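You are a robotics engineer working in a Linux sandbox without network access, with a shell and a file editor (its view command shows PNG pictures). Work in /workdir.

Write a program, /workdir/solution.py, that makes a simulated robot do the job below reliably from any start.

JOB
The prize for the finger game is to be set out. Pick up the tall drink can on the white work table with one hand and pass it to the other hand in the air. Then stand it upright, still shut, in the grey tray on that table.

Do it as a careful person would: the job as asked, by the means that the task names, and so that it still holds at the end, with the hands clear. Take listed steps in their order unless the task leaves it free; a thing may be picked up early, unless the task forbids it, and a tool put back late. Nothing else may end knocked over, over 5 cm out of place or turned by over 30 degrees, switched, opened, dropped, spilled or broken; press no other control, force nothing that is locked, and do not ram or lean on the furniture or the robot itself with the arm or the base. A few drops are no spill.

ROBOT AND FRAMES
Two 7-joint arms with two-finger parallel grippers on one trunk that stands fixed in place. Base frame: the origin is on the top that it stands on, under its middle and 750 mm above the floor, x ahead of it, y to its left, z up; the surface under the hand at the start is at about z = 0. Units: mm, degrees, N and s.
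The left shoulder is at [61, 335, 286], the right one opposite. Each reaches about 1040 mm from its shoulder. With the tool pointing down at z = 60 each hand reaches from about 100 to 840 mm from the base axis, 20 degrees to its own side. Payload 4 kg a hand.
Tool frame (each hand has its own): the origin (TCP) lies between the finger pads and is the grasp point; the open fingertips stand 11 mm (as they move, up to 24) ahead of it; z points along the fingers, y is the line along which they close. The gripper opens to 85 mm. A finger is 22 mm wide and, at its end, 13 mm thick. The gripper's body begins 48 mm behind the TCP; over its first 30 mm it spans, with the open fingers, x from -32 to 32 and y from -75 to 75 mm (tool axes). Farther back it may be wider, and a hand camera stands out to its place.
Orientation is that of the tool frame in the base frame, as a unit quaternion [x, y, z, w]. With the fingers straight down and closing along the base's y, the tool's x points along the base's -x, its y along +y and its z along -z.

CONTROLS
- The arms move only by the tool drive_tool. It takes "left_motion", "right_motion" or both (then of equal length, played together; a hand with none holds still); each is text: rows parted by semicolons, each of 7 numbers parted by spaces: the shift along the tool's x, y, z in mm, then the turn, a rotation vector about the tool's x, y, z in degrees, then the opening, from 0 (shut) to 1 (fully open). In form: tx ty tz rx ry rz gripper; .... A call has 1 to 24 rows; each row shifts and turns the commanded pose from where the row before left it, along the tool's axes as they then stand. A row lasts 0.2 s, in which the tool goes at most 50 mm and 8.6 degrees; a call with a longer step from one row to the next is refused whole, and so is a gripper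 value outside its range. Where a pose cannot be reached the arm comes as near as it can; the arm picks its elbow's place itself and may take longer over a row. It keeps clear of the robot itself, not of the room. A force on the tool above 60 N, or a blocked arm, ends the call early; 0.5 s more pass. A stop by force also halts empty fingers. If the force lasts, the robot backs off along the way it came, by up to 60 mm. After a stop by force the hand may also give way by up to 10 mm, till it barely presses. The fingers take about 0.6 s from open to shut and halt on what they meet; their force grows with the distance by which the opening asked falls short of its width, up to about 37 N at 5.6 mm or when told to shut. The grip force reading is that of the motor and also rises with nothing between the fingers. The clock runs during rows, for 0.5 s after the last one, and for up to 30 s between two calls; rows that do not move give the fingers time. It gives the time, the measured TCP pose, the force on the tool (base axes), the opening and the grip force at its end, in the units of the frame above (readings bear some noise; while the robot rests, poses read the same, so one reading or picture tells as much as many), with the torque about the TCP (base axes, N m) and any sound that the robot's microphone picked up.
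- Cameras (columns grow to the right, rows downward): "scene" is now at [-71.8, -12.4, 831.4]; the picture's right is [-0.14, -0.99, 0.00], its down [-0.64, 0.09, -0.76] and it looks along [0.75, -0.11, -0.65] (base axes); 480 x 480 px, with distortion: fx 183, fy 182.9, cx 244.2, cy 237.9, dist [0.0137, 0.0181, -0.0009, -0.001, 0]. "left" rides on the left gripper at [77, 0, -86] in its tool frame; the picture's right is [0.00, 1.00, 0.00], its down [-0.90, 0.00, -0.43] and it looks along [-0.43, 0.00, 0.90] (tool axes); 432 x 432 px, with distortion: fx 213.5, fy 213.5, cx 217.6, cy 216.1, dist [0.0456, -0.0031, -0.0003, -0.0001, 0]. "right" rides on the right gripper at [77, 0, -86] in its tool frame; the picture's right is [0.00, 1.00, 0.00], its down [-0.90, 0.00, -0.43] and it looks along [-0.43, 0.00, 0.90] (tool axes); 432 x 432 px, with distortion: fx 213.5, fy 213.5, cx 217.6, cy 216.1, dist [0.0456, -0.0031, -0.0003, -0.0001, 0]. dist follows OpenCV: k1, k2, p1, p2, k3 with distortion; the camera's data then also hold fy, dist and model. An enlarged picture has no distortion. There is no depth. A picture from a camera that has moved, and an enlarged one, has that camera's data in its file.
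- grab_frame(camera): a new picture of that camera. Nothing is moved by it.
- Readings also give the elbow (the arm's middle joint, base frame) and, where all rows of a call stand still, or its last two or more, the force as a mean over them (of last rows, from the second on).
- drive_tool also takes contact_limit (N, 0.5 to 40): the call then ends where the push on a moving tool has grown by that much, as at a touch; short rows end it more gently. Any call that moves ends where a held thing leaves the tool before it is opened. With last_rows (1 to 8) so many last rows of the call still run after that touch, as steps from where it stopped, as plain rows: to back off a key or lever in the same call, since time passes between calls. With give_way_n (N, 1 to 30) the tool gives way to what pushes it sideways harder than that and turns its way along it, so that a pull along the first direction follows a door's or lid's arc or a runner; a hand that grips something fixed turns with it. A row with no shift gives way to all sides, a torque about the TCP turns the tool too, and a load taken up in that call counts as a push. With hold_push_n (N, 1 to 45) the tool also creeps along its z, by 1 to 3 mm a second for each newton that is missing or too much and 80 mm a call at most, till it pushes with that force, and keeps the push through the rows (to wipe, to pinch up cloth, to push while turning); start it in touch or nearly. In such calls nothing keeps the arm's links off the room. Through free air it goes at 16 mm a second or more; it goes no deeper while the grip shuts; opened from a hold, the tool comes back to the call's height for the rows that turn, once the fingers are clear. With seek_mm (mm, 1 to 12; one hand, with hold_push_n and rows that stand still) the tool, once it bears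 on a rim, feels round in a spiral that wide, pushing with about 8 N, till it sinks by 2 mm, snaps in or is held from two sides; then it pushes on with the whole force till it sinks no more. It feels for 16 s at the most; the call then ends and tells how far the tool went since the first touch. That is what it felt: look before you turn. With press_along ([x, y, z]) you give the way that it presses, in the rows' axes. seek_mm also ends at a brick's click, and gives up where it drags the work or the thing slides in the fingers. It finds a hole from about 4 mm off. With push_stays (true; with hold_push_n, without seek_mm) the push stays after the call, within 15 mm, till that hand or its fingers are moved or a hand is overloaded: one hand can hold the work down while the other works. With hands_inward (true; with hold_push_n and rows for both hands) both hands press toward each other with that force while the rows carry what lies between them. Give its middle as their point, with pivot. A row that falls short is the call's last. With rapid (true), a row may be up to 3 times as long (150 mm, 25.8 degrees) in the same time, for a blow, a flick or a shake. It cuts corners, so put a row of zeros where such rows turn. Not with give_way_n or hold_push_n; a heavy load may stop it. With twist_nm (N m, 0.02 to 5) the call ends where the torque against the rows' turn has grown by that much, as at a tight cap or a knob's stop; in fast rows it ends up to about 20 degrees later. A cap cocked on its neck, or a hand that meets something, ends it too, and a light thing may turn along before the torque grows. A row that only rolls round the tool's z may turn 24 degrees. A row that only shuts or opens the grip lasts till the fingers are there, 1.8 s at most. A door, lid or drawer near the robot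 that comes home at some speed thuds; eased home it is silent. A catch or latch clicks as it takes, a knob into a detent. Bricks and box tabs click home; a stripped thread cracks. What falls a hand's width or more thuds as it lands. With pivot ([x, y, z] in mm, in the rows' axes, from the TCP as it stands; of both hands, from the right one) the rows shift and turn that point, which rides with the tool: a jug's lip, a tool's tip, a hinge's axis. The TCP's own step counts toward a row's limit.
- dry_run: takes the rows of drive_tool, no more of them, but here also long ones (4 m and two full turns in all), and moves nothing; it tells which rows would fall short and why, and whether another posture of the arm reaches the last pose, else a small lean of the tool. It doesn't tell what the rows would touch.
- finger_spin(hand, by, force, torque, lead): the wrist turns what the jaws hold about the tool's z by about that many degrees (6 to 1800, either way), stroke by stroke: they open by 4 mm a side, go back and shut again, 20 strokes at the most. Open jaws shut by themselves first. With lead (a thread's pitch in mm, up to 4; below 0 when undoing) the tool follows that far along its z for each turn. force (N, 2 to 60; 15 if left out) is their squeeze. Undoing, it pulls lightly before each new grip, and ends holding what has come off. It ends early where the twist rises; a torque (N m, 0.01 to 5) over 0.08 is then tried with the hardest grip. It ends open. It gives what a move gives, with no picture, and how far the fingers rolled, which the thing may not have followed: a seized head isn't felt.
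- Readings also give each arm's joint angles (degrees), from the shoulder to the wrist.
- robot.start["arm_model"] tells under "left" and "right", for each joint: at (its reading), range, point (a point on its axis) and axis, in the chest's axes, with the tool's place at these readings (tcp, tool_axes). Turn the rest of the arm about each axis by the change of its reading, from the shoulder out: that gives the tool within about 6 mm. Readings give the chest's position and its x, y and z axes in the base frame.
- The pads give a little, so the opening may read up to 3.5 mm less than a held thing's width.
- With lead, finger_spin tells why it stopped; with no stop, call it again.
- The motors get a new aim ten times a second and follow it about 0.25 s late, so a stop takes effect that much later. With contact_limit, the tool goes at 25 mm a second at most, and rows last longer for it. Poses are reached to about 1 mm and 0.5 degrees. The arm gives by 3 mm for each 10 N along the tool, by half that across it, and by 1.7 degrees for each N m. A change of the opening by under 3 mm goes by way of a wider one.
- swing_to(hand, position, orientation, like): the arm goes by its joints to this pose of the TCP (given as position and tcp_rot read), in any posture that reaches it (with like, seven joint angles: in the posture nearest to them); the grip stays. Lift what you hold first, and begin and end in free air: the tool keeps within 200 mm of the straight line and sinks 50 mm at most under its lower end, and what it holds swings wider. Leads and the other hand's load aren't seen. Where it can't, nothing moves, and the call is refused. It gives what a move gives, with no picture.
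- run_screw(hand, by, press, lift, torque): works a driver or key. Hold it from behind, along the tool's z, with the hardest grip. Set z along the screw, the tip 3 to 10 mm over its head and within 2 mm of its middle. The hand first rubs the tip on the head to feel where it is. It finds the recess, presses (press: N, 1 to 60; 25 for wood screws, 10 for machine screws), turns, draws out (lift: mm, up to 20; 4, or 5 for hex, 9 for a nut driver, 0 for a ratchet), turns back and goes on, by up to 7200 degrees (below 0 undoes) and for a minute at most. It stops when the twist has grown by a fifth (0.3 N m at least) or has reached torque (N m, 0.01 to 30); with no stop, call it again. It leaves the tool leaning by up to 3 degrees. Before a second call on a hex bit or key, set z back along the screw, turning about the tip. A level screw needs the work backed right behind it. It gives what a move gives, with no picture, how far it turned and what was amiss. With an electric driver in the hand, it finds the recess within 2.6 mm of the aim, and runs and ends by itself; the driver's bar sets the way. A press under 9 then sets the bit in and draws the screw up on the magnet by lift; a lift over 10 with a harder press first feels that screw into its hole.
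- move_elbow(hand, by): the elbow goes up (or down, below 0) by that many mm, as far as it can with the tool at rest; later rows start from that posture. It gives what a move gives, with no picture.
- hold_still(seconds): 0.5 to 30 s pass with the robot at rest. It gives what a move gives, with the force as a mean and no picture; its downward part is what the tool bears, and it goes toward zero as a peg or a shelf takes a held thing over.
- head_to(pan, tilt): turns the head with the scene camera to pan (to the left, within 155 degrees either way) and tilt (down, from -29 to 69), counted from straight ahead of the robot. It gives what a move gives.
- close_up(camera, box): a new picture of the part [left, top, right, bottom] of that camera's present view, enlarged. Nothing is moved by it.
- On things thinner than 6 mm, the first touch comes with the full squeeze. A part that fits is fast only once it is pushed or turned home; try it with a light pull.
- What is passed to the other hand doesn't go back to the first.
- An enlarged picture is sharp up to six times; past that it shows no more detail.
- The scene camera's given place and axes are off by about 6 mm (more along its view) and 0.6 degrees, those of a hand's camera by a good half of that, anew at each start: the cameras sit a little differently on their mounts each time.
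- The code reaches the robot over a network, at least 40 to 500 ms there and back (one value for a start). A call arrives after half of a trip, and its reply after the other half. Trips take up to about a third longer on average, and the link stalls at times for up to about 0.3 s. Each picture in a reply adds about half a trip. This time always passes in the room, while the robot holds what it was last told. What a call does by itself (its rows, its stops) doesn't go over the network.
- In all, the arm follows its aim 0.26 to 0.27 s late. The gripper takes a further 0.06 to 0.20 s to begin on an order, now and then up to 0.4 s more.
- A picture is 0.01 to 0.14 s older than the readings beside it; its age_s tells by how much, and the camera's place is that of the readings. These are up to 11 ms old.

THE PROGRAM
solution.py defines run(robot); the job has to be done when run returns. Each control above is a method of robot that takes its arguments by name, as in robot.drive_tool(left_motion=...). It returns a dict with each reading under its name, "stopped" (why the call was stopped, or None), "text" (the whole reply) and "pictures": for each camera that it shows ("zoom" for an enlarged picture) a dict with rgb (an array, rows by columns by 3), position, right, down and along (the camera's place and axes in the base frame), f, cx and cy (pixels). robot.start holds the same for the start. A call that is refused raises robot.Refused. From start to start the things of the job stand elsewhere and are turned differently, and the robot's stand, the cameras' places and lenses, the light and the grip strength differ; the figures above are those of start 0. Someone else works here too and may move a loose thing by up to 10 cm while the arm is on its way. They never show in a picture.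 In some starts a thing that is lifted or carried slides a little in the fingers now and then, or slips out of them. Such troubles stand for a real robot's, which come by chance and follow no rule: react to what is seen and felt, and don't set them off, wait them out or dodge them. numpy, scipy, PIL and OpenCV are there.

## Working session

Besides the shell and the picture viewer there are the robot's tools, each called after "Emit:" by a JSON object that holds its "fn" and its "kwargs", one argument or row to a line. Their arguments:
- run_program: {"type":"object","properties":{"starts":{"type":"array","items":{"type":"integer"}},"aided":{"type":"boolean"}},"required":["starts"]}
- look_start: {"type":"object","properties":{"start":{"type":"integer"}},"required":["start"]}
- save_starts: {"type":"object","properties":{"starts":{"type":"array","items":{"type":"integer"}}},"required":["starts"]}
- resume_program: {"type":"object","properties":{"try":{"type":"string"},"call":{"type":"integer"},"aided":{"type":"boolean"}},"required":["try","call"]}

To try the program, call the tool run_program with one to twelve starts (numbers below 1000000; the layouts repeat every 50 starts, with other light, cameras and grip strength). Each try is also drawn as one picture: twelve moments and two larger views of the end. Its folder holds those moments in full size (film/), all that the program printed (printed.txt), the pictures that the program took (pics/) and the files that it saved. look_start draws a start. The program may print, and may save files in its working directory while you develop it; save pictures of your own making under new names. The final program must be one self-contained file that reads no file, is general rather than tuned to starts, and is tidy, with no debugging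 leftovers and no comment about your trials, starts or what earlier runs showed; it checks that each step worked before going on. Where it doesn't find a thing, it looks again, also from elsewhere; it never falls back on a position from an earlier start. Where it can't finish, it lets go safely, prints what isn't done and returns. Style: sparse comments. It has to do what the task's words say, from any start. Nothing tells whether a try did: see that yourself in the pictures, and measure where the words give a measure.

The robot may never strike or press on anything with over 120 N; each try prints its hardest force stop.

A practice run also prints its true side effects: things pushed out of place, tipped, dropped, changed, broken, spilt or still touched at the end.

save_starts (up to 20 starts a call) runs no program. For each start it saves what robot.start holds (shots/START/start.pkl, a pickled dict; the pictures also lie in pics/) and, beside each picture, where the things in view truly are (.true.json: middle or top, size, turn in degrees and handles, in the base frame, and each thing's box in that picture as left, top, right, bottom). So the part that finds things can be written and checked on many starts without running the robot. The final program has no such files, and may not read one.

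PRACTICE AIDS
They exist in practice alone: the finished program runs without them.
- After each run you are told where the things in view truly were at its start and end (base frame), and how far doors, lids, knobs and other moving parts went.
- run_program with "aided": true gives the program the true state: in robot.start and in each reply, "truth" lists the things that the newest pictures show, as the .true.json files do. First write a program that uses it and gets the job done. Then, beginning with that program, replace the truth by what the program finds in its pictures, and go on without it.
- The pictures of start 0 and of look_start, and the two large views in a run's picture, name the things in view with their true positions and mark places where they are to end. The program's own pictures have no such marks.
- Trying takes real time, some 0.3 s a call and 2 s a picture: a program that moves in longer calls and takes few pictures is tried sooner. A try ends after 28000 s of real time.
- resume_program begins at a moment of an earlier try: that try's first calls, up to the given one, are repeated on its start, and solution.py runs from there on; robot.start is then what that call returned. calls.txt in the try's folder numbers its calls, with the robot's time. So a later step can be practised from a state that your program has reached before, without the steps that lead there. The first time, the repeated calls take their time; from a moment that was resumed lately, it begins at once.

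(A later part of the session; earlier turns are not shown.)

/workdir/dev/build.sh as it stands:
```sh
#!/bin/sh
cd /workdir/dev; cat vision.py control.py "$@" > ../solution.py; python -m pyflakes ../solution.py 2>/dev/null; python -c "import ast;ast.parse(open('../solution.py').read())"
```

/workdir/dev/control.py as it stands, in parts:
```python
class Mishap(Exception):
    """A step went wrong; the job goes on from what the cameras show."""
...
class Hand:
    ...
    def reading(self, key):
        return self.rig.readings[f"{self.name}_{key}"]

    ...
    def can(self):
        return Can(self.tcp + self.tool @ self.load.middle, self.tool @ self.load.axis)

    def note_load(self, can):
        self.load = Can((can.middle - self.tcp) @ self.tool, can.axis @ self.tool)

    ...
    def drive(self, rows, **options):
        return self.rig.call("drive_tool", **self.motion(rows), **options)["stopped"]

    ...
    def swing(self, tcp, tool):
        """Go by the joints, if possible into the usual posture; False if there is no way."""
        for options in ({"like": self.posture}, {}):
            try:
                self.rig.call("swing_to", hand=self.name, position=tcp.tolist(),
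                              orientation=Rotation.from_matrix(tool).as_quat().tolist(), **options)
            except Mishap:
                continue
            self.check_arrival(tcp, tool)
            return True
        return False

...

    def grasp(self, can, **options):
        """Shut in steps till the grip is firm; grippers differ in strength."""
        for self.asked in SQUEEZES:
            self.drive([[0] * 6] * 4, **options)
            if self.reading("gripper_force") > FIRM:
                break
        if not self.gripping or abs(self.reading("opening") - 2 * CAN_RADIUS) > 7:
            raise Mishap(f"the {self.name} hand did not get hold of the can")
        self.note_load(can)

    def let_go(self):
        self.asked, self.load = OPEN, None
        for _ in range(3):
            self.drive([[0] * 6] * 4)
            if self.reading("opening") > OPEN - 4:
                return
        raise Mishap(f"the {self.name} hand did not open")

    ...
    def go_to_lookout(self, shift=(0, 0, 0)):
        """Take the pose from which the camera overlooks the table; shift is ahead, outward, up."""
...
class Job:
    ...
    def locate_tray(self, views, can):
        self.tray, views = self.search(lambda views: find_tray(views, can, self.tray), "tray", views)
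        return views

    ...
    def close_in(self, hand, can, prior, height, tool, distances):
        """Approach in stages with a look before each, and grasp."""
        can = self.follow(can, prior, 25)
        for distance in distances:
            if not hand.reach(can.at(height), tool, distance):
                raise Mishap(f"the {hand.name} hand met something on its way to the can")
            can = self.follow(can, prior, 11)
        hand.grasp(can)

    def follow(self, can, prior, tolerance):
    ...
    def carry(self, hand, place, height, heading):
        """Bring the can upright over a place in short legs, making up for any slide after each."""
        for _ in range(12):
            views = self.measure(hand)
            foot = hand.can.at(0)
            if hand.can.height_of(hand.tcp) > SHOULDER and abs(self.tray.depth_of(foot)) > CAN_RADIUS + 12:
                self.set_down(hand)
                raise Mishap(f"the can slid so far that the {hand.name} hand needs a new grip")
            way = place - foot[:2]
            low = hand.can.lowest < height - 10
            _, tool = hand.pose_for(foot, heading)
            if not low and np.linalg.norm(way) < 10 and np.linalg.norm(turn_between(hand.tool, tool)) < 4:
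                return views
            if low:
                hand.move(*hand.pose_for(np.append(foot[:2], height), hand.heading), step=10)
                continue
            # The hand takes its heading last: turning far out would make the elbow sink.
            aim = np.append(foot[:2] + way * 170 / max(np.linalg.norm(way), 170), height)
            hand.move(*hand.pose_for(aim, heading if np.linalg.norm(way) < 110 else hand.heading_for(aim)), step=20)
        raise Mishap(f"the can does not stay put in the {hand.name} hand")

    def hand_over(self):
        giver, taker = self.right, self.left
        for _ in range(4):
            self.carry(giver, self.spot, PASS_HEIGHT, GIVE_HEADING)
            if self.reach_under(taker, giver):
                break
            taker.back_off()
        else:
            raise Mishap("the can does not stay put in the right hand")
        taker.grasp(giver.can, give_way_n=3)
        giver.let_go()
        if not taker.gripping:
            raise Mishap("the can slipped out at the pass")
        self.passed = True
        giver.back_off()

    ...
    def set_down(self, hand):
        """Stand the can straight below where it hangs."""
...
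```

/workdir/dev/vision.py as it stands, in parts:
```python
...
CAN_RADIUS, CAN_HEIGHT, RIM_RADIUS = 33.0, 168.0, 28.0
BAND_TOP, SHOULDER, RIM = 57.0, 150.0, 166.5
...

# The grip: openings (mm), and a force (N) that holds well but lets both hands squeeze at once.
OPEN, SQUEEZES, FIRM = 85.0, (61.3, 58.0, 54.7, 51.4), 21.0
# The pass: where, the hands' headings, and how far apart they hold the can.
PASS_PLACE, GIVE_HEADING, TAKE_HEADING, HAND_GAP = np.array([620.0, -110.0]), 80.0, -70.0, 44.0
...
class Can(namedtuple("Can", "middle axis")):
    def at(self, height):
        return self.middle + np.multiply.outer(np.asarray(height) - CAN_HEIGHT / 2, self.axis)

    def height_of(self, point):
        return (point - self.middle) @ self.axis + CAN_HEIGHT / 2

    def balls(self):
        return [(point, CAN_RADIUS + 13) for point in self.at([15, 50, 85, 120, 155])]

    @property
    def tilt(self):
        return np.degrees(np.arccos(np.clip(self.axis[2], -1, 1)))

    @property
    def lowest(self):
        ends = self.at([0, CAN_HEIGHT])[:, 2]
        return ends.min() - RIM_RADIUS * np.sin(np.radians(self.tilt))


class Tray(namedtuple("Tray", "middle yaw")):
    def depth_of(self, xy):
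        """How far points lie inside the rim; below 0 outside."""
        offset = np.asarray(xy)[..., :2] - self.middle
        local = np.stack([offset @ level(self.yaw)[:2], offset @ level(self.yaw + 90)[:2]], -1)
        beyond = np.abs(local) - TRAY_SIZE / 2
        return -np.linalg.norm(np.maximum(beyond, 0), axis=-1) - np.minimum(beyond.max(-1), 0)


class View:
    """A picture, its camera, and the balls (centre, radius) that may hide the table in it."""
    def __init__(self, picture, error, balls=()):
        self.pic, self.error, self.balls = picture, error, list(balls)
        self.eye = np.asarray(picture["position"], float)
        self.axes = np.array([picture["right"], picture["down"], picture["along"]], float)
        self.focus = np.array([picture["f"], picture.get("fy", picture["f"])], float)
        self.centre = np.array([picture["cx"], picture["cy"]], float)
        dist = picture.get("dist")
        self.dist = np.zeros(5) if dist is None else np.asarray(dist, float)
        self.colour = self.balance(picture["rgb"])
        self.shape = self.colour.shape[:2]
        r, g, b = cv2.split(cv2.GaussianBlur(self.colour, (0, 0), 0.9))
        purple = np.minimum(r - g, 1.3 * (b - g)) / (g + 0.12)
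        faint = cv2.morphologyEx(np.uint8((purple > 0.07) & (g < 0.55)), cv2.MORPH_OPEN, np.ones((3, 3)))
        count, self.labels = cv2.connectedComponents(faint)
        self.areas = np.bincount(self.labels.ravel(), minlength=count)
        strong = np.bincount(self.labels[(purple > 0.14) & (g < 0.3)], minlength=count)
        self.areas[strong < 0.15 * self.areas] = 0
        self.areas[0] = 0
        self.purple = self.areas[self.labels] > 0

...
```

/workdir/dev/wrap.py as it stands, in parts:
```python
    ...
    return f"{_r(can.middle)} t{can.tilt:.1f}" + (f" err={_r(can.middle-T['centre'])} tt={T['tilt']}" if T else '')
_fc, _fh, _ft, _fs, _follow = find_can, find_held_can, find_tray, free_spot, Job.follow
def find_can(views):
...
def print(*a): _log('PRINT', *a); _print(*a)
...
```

```bash
cd /workdir/dev && python - <<'E'
s=open('vision.py').read()
def rep(a,b):
    global s
    assert s.count(a)==1,(s.count(a),a)
    s=s.replace(a,b)
rep('''# The grip: openings (mm), and a force (N) that holds well but lets both hands squeeze at once.
OPEN, SQUEEZES, FIRM = 85.0, (61.3, 58.0, 54.7, 51.4), 21.0
''','''# The grip: openings (mm), a force that holds well, and the most that both hands together may squeeze (N).
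OPEN, SQUEEZES, FIRM, BEARABLE = 85.0, (61.3, 58.0, 54.7, 51.4), 21.0, 70.0
''')
open('vision.py','w').write(s)
s=open('control.py').read()
rep('for options in ({"like": self.posture}, {}):','for options in 3 * [{"like": self.posture}] + 2 * [{}]:')
a=s.index("    def grasp(self"); b=s.index("    def let_go")
s=s[:a]+'''    def squeeze(self, force, **options):
        """Shut in steps till the grip has this force; grippers differ in strength."""
        for opening in SQUEEZES:
            if self.asked == OPEN or (opening < self.asked and self.grip_force < force):
                self.asked = opening
                self.drive([[0] * 6] * 4, **options)
        if not self.gripping or abs(self.reading("opening") - 2 * CAN_RADIUS) > 7:
            raise Mishap(f"the {self.name} hand has no hold of the can")

'''+s[b:]
rep('''    @property
    def gripping(self):
        return self.asked < OPEN and self.reading("gripper_force") > 3 and''','''    @property
    def grip_force(self):
        return self.reading("gripper_force")

    @property
    def gripping(self):
        return self.asked < OPEN and self.grip_force > 3 and''')
rep('''        hand.grasp(can)
''','''        hand.squeeze(FIRM)
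        hand.note_load(can)
''')
rep('''        taker.grasp(giver.can, give_way_n=3)
        giver.let_go()
        if not taker.gripping:
            raise Mishap("the can slipped out at the pass")
        self.passed = True
''','''        # One more step of the fingers may raise their force two and a half times.
        taker.squeeze(min(FIRM, (BEARABLE - giver.grip_force) / 2.5), give_way_n=3)
        taker.note_load(giver.can)
        giver.let_go()
        taker.squeeze(FIRM)
        self.passed = True
''')
rep('''            if hand.can.height_of(hand.tcp) > SHOULDER and abs(self.tray.depth_of(foot)) > CAN_RADIUS + 12:
                self.set_down(hand)
                raise Mishap(f"the can slid so far that the {hand.name} hand needs a new grip")
''','''            if hand.can.height_of(hand.tcp) > SHOULDER:
                self.locate_tray(views, hand.can)
                if abs(self.tray.depth_of(foot)) > CAN_RADIUS + 12:
                    self.set_down(hand)
                    raise Mishap(f"the can slid so far that the {hand.name} hand needs a new grip")
''')
open('control.py','w').write(s)
E
./build.sh; awk 'length>120{print FILENAME":"FNR": "length}' ../solution.py; sed -n '/^class Hand/,$p' ../solution.py
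```

```text
class Hand:
    def __init__(self, rig, name, grip_height, pitch, lookout, posture):
        self.rig, self.name, self.side = rig, name, 1 if name == "left" else -1
        self.grip_height, self.pitch, self.lookout, self.posture = grip_height, pitch, lookout, posture
        self.shoulder = np.array([61.0, 335.0 * self.side, 286.0])
        self.asked, self.load = OPEN, None
        rig.hands.append(self)

    def reading(self, key):
        return self.rig.readings[f"{self.name}_{key}"]

    @property
    def tcp(self):
        return np.array(self.reading("position"), float)

    @property
    def tool(self):
        return Rotation.from_quat(self.reading("tcp_rot")).as_matrix()

    @property
    def heading(self):
        return bearing(np.cross(UP, self.tool[:, 1]))

    @property
    def grip_force(self):
        return self.reading("gripper_force")

    @property
    def gripping(self):
        return self.asked < OPEN and self.grip_force > 3 and self.reading("opening") > self.asked + 0.7

    @property
    def can(self):
        return Can(self.tcp + self.tool @ self.load.middle, self.tool @ self.load.axis)

    def note_load(self, can):
        self.load = Can((can.middle - self.tcp) @ self.tool, can.axis @ self.tool)

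    def balls(self, own):
        """Balls that cover the fingers and, for other cameras than its own, the hand and forearm."""
        tcp, tool = self.tcp, self.tool
        parts = [([0, side * y, z], radius) for side in (1, -1)
                 for y, z, radius in ((48, 2, 24), (56, -22, 27), (60, -50, 34), (20, -62, 42))]
        if not own:
            parts += [([0, 0, -back], 58) for back in range(80, 311, 33)] + [([70, 0, -100], 55)]
        balls = [(tcp + tool @ place, radius) for place, radius in parts]
        if not own:
            balls += [(point, 62) for point in np.linspace(tcp - HAND_LENGTH * tool[:, 2], self.reading("elbow"), 9)]
        return balls

    def heading_for(self, place):
        """A heading that is easy on the arm: turned inward the more, the nearer the place."""
        way = place[:2] - self.shoulder[:2]
        return bearing(way) - self.side * np.clip((1000 - np.linalg.norm(way)) / 15, 5, 35)

    def pose_for(self, foot, heading):
        """The pose in which the held can is upright with its foot at this point."""
        pitch = np.degrees(np.arctan2(-self.load.axis[2], self.load.axis[0]))
        tool = tool_frame(level(heading), np.clip(pitch, 3, 55))
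        return foot - tool @ self.load.at(0), tool

    def tool_over(self, can, pitch, lean):
        """Tool axes for a lying can; lean brings the wrist nearer to the shoulder."""
        down = unit(can.axis[2] * can.axis - UP)
        outward = np.cross(down, can.axis)
        outward *= np.sign(outward @ (can.middle - self.shoulder))
        return tool_frame(unit(down + lean * outward), pitch, can.axis)

    def spans(self, tcp, tool):
        return np.linalg.norm(tcp - HAND_LENGTH * tool[:, 2] - self.shoulder) < WRIST_REACH

    def rows_to(self, tcp, tool, count):
        start = self.tool
        shift, turn = (tcp - self.tcp) / count, turn_between(start, tool) / count
        return [(*(shift @ start @ Rotation.from_rotvec(np.radians(row * turn)).as_matrix()), *turn)
                for row in range(count)]

    def motion(self, rows):
        text = "; ".join(" ".join(f"{value:.3f}" for value in (*row, self.asked / OPEN)) for row in rows)
        return {self.name + "_motion": text}

    def drive(self, rows, **options):
        return self.rig.call("drive_tool", **self.motion(rows), **options)["stopped"]

    def move(self, tcp, tool=None, step=30.0, touch=None):
        """Go in a straight line. With touch (N), stop at a contact and tell whether there was one."""
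        tool = self.tool if tool is None else tool
        options = {} if touch is None else {"contact_limit": touch}
        count = 1 + int(max(np.linalg.norm(tcp - self.tcp) / step, np.linalg.norm(turn_between(self.tool, tool)) / 5))
        for left_over in range(count, 0, -24):
            stopped = self.drive(self.rows_to(tcp, tool, left_over)[:24], **options)
            if self.load is not None and not self.gripping:
                raise Mishap(f"the can slipped out of the {self.name} hand")
            if stopped and touch is not None:
                return True
            if stopped:
                raise Mishap(f"the {self.name} hand was stopped: {stopped}")
            if touch is None and self.reading("elbow")[2] < ELBOW_HEIGHT:
                self.rig.call("move_elbow", hand=self.name, by=ELBOW_HEIGHT + 100 - self.reading("elbow")[2])
        self.check_arrival(tcp, tool)
        return False

    def reach(self, point, tool, distance):
        """Go to this distance short of a point, feeling the way when near; False if something is in the way."""
        aim = point - distance * tool[:, 2]
        if distance > 30:
            return not self.move(aim, tool, step=22)
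        if self.move(aim, tool, step=6, touch=4):
            if np.linalg.norm(aim - self.tcp) > 9:
                return False
            self.move(self.tcp - 3 * tool[:, 2])
        return True

    def touch_down(self, floor):
        """Lower the can gently, to well below where it should meet the floor; tells whether it met anything."""
        return self.move(self.tcp - (self.can.lowest - floor + 30) * UP, step=3, touch=4)

    def swing(self, tcp, tool):
        """Go by the joints, if possible into the usual posture; False if there is no way."""
        for options in 3 * [{"like": self.posture}] + 2 * [{}]:
            try:
                self.rig.call("swing_to", hand=self.name, position=tcp.tolist(),
                              orientation=Rotation.from_matrix(tool).as_quat().tolist(), **options)
            except Mishap:
                continue
            self.check_arrival(tcp, tool)
            return True
        return False

    def travel(self, tcp, tool):
        """Go far through free air, straight if the arm can follow; False if there is no way."""
        if not self.spans(tcp, tool):
            return False
        if "every row is in reach" not in self.rig.call("dry_run", **self.motion(self.rows_to(tcp, tool, 12)))["text"]:
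            return self.swing(tcp, tool)
        self.move(tcp, tool)
        return True

    def check_arrival(self, tcp, tool):
        if np.linalg.norm(tcp - self.tcp) > 10 or np.linalg.norm(turn_between(self.tool, tool)) > 5:
            raise Mishap(f"the {self.name} hand fell short of its aim")

    def squeeze(self, force, **options):
        """Shut in steps till the grip has this force; grippers differ in strength."""
        for opening in SQUEEZES:
            if self.asked == OPEN or (opening < self.asked and self.grip_force < force):
                self.asked = opening
                self.drive([[0] * 6] * 4, **options)
        if not self.gripping or abs(self.reading("opening") - 2 * CAN_RADIUS) > 7:
            raise Mishap(f"the {self.name} hand has no hold of the can")

    def let_go(self):
        self.asked, self.load = OPEN, None
        for _ in range(3):
            self.drive([[0] * 6] * 4)
            if self.reading("opening") > OPEN - 4:
                return
        raise Mishap(f"the {self.name} hand did not open")

    def back_off(self):
        """Draw the open fingers off the can, then rise above it."""
        if self.tcp[2] < HOVER_HEIGHT - 10:
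            self.move(self.tcp - 60 * self.tool[:, 2], step=10)
            clear = self.tcp - 90 * self.tool[:, 2]
            self.move(np.append(clear[:2], max(clear[2], HOVER_HEIGHT)))

    def go_to_lookout(self, shift=(0, 0, 0)):
        """Take the pose from which the camera overlooks the table; shift is ahead, outward, up."""
        place, heading, pitch = self.lookout
        tcp, tool = np.add(place, np.multiply(shift, [1, self.side, 1.0])), tool_frame(level(heading), pitch)
        if np.linalg.norm(turn_between(self.tool, tool)) > 70:
            self.move(np.append((0.75 * self.tcp + 0.25 * tcp)[:2], max(self.tcp[2], 330)))
            if self.swing(tcp, tool):
                return
        self.move(tcp, tool)


class Job:
    def __init__(self, robot):
        self.rig = Rig(robot)
        # The right hand holds the can near its top, which leaves its middle to the left.
        self.right = Hand(self.rig, "right", 129.0, 25.0, ([560, -270, 320], 35, 30), [-25, 35, -20, 130, 45, -50, 0])
        self.left = Hand(self.rig, "left", 85.0, 12.0, ([500, 250, 300], -55, 20), [-25, 45, -10, 125, 70, -60, 10])
        self.hands = (self.right, self.left)
        self.passed = False
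        self.tray = self.spot = None

    def do(self):
        for _ in range(ATTEMPTS):
            try:
                self.get_ready()
                if not self.passed:
                    self.pick_up(self.right)
                    self.hand_over()
                elif self.left.load is None:
                    self.pick_up(self.left)
                self.stand_in_tray()
                self.check_result()
                return
            except Mishap as mishap:
                print(f"Taking it up again: {mishap}.")
        raise DeadEnd("too many attempts failed")

    def get_ready(self):
        """From any state: only the left hand keeps the can, and only after the pass."""
        for hand in (self.left, self.right):
            keeps = hand.load is not None and hand.gripping and self.passed == (hand is self.left)
            if hand.asked < OPEN and not keeps:
                self.rig.call("hold_still", seconds=1.5)
                hand.let_go()
            if hand.load is None:
                hand.back_off()
        if self.right.load is not None:
            self.carry(self.right, self.spot, PASS_HEIGHT, self.right.heading_for(self.spot))
            self.set_down(self.right)
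        if self.left.load is None:
            for hand in self.hands[::-1] if self.passed else self.hands:
                hand.go_to_lookout()
        self.rig.turn_head(0)

    def search(self, finder, name, views):
        """Find a thing in the views, or else from other places; gives it and the views that show it."""
        lookouts = [((0, 0, 0), 0), ((-70, 70, 80), 0), ((130, 20, 40), -15), ((-130, 20, 60), 15)]
        while True:
            found = finder(views)
            if found is not None:
                return found, views
            if not lookouts:
                raise DeadEnd(f"the {name} is nowhere to be seen")
            shift, pan = lookouts.pop(0)
            for hand in self.hands:
                if hand.load is None:
                    hand.go_to_lookout(shift)
            self.rig.turn_head(pan)
            views = self.rig.views()

    def locate_tray(self, views, can):
        self.tray, views = self.search(lambda views: find_tray(views, can, self.tray), "tray", views)
        return views

    def pick_up(self, hand):
        can, views = self.search(find_can, "can", self.rig.views())
        views = self.locate_tray(views, can)
        self.spot = free_spot(views, self.tray, can)
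        other = self.left if hand is self.right else self.right
        if can.tilt > 45 or np.linalg.norm(other.tcp[:2] - can.middle[:2]) < 200:
            other.go_to_lookout((-70, 140, 80))
        if can.tilt > 45:
            self.pick_up_lying(hand, can)
            return
        tool = tool_frame(level(hand.heading_for(can.middle)), hand.pitch)
        above = can.at(hand.grip_height) - 110 * tool[:, 2]
        hand.move(np.append(above[:2], HOVER_HEIGHT), tool)
        self.close_in(hand, can, standing, hand.grip_height, tool, (110, 55, 2))

    def close_in(self, hand, can, prior, height, tool, distances):
        """Approach in stages with a look before each, and grasp."""
        can = self.follow(can, prior, 25)
        for distance in distances:
            if not hand.reach(can.at(height), tool, distance):
                raise Mishap(f"the {hand.name} hand met something on its way to the can")
            can = self.follow(can, prior, 11)
        hand.squeeze(FIRM)
        hand.note_load(can)

    def follow(self, can, prior, tolerance):
        views = self.rig.views(can.middle, 330)
        seen, share = fit_can(views, can, prior)
        if share < 0.25 or match(views, seen) < 0.2 or np.linalg.norm(seen.middle - can.middle) > tolerance:
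            raise Mishap("the can is not where it was")
        return seen

    def pick_up_lying(self, hand, can):
        """Take a fallen can by its middle from above and turn it upright in the air."""
        for pitch, lean in product((15, 28, 5, -25, -45), (0.0, 0.2, 0.38)):
            tool = hand.tool_over(can, pitch, lean)
            if hand.spans(can.middle, tool) and hand.travel(can.middle - 150 * tool[:, 2], tool):
                break
        else:
            raise DeadEnd("the fallen can is out of reach")
        ends = self.tray.depth_of(can.at([0, CAN_HEIGHT]))
        self.close_in(hand, can, fallen if ends.min() < 0 < ends.max() else lying, CAN_HEIGHT / 2, tool, (70, -2))
        hand.move(hand.tcp - 150 * tool[:, 2], step=15)
        if pitch < 0:
            self.lay_down(hand, pitch)
            raise Mishap("the can had to be laid down within easier reach")
        place = self.tray.middle if hand is self.left else self.spot
        if not hand.travel(*hand.pose_for(np.append(place, 120), hand.heading_for(place))):
            self.lay_down(hand, pitch)
            raise Mishap("the can could not be turned upright from where it lay")
        if hand is self.right:
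            raise Mishap("the can has to be stood down and taken by its top")

    def lay_down(self, hand, pitch):
        """Lay the can on the free spot, askew to the arm, where the hand takes it most easily."""
        for turn in (-60 * hand.side, 60 * hand.side):
            can = Can(np.append(self.spot, 160), level(bearing(self.spot - hand.shoulder[:2]) + turn))
            if hand.travel(can.middle, hand.tool_over(can, pitch, 0.2)):
                hand.touch_down(0.0)
                hand.let_go()
                return
        raise DeadEnd("the fallen can cannot be turned upright")

    def measure(self, hand):
        """See how the can sits in the fingers now."""
        for _ in range(2):
            views = self.rig.views(hand.can.middle, 330)
            if not hand.gripping:
                raise Mishap(f"the can slipped out of the {hand.name} hand")
            can = find_held_can(views, hand.tcp, hand.tool, hand.can)
            if can is not None:
                hand.note_load(can)
                return views
        raise Mishap(f"the can is not to be seen in the {hand.name} hand")

    def carry(self, hand, place, height, heading):
        """Bring the can upright over a place in short legs, making up for any slide after each."""
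        for _ in range(12):
            views = self.measure(hand)
            foot = hand.can.at(0)
            if hand.can.height_of(hand.tcp) > SHOULDER:
                self.locate_tray(views, hand.can)
                if abs(self.tray.depth_of(foot)) > CAN_RADIUS + 12:
                    self.set_down(hand)
                    raise Mishap(f"the can slid so far that the {hand.name} hand needs a new grip")
            way = place - foot[:2]
            low = hand.can.lowest < height - 10
            _, tool = hand.pose_for(foot, heading)
            if not low and np.linalg.norm(way) < 10 and np.linalg.norm(turn_between(hand.tool, tool)) < 4:
                return views
            if low:
                hand.move(*hand.pose_for(np.append(foot[:2], height), hand.heading), step=10)
                continue
            # The hand takes its heading last: turning far out would make the elbow sink.
            aim = np.append(foot[:2] + way * 170 / max(np.linalg.norm(way), 170), height)
            hand.move(*hand.pose_for(aim, heading if np.linalg.norm(way) < 110 else hand.heading_for(aim)), step=20)
        raise Mishap(f"the can does not stay put in the {hand.name} hand")

    def hand_over(self):
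        giver, taker = self.right, self.left
        for _ in range(4):
            self.carry(giver, self.spot, PASS_HEIGHT, GIVE_HEADING)
            if self.reach_under(taker, giver):
                break
            taker.back_off()
        else:
            raise Mishap("the can does not stay put in the right hand")
        # One more step of the fingers may raise their force two and a half times.
        taker.squeeze(min(FIRM, (BEARABLE - giver.grip_force) / 2.5), give_way_n=3)
        taker.note_load(giver.can)
        giver.let_go()
        taker.squeeze(FIRM)
        self.passed = True
        giver.back_off()

    def reach_under(self, taker, giver):
        """Put the open fingers round the can below the other hand; False if it slid meanwhile."""
        for distance in (120, 55, 2):
            can = giver.can
            toward = unit(level(TAKE_HEADING) - (level(TAKE_HEADING) @ can.axis) * can.axis)
            tool = tool_frame(toward, taker.pitch, can.axis)
            height = min(can.height_of(giver.tcp) - HAND_GAP, taker.grip_height + 5)
            if not taker.reach(can.at(height), tool, distance):
                return False
            self.measure(giver)
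            if giver.can.lowest < PASS_HEIGHT - 18 or np.linalg.norm(giver.can.at(height) - can.at(height)) > 10:
                return False
        return True

    def stand_in_tray(self):
        hand = self.left
        for _ in range(4):
            views = self.carry(hand, self.tray.middle, CROSSING_HEIGHT, hand.heading_for(self.tray.middle))
            self.locate_tray(views, hand.can)
            if np.linalg.norm(self.tray.middle - hand.can.at(0)[:2]) < 22:
                break
        else:
            raise Mishap("the tray does not stay put")
        self.locate_tray(self.lower(hand, TRAY_FLOOR), hand.can)
        if self.tray.depth_of(hand.can.at(0)) < CAN_RADIUS + 8:
            raise Mishap("the tray is no longer under the can")
        hand.let_go()
        hand.back_off()

    def lower(self, hand, floor):
        """Lower the can till it bears on the floor."""
        for _ in range(3):
            touched = hand.touch_down(floor)
            views = self.measure(hand)
            if hand.can.tilt > 11:
                raise Mishap("the can leans too much to stand")
            if touched and hand.can.lowest < floor + 12:
                return views
        raise Mishap("the can does not come to bear where it should")

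    def set_down(self, hand):
        """Stand the can straight below where it hangs."""
        foot = hand.can.at(0)
        if hand.can.tilt > 5:
            hand.move(*hand.pose_for(np.append(foot[:2], max(foot[2], 15)), hand.heading), step=10)
        self.lower(hand, TRAY_FLOOR if self.tray.depth_of(foot) > 0 else 0.0)
        hand.let_go()
        hand.back_off()

    def check_result(self):
        self.rig.call("hold_still", seconds=1.0)
        can, views = self.search(find_can, "can", self.rig.views(np.append(self.tray.middle, 40), 330))
        self.locate_tray(views, can)
        if can.tilt > 10 or self.tray.depth_of(can.middle) < CAN_RADIUS - 5:
            raise Mishap("the can does not stand in the tray")

    def give_up(self):
        """Set down what is held where it is, and clear the hands."""
        for hand in self.hands:
            try:
                if hand.load is not None and hand.gripping:
                    hand.touch_down(0.0)
            except Mishap as mishap:
                print(f"While setting the can down: {mishap}.")
            try:
                hand.let_go()
                hand.back_off()
            except Mishap as mishap:
                print(f"While clearing the hands: {mishap}.")


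def run(robot):
    job = Job(robot)
    try:
        job.do()
    except DeadEnd as reason:
        job.give_up()
        undone = "stood in the tray" if job.passed else "passed from hand to hand or stood in the tray"
        print(f"Not done: the can was not {undone}, as {reason}.")
    else:
        print("The can was passed from the right hand to the left and stands in the tray.")
```

```bash
cd /workdir/dev && python - <<'E'
s=open('vision.py').read()
a="self.pic, self.error, self.balls = picture, error, list(balls)"
assert a in s
s=s.replace(a,"self.error, self.balls = error, list(balls)")
open('vision.py','w').write(s)
w=open('wrap.py').read()
w=w.replace("_fc, _fh, _ft","""_vi = View.__init__
def _vi2(s, p, *a): _vi(s, p, *a); s.pic = p
View.__init__ = _vi2
_fc, _fh, _ft""",1)
open('wrap.py','w').write(w)
s=open('control.py').read()
def rep(a,b):
    global s
    assert s.count(a)==1,(s.count(a),a)
    s=s.replace(a,b)
rep('''class Hand:
''','''class Hand:
    """One arm: its moves, its grip, and how the can sits in it (load, in the tool's axes)."""

''')
rep('''class Job:
''','''class Job:
    """The steps of the job; each checks its own outcome and raises Mishap if it failed."""

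''')
rep('''        if self.left.load is None:
            for hand in self.hands[::-1] if self.passed else self.hands:
                hand.go_to_lookout()
''','''        if self.left.load is None:
            for hand in (self.left, self.right) if self.passed else (self.right, self.left):
                hand.go_to_lookout()
''')
open('control.py','w').write(s)
E
./build.sh wrap.py; grep -c "" ../solution.py; python - <<'E'
import re
s=open('/workdir/dev/vision.py').read()+open('/workdir/dev/control.py').read()
for n in set(re.findall(r'def (\w+)',s))|set(re.findall(r'\b[A-Z][A-Z_]{2,}\b',s)):
    if len(re.findall(r'\b'+n+r'\b',s))<2: print('unused?',n)
E
```

```text
965
unused? TCP
unused? MORPH_OPEN
unused? BORDER_CONSTANT
unused? run
unused? MORPH_BLACKHAT
unused? MORPH_ELLIPSE
```

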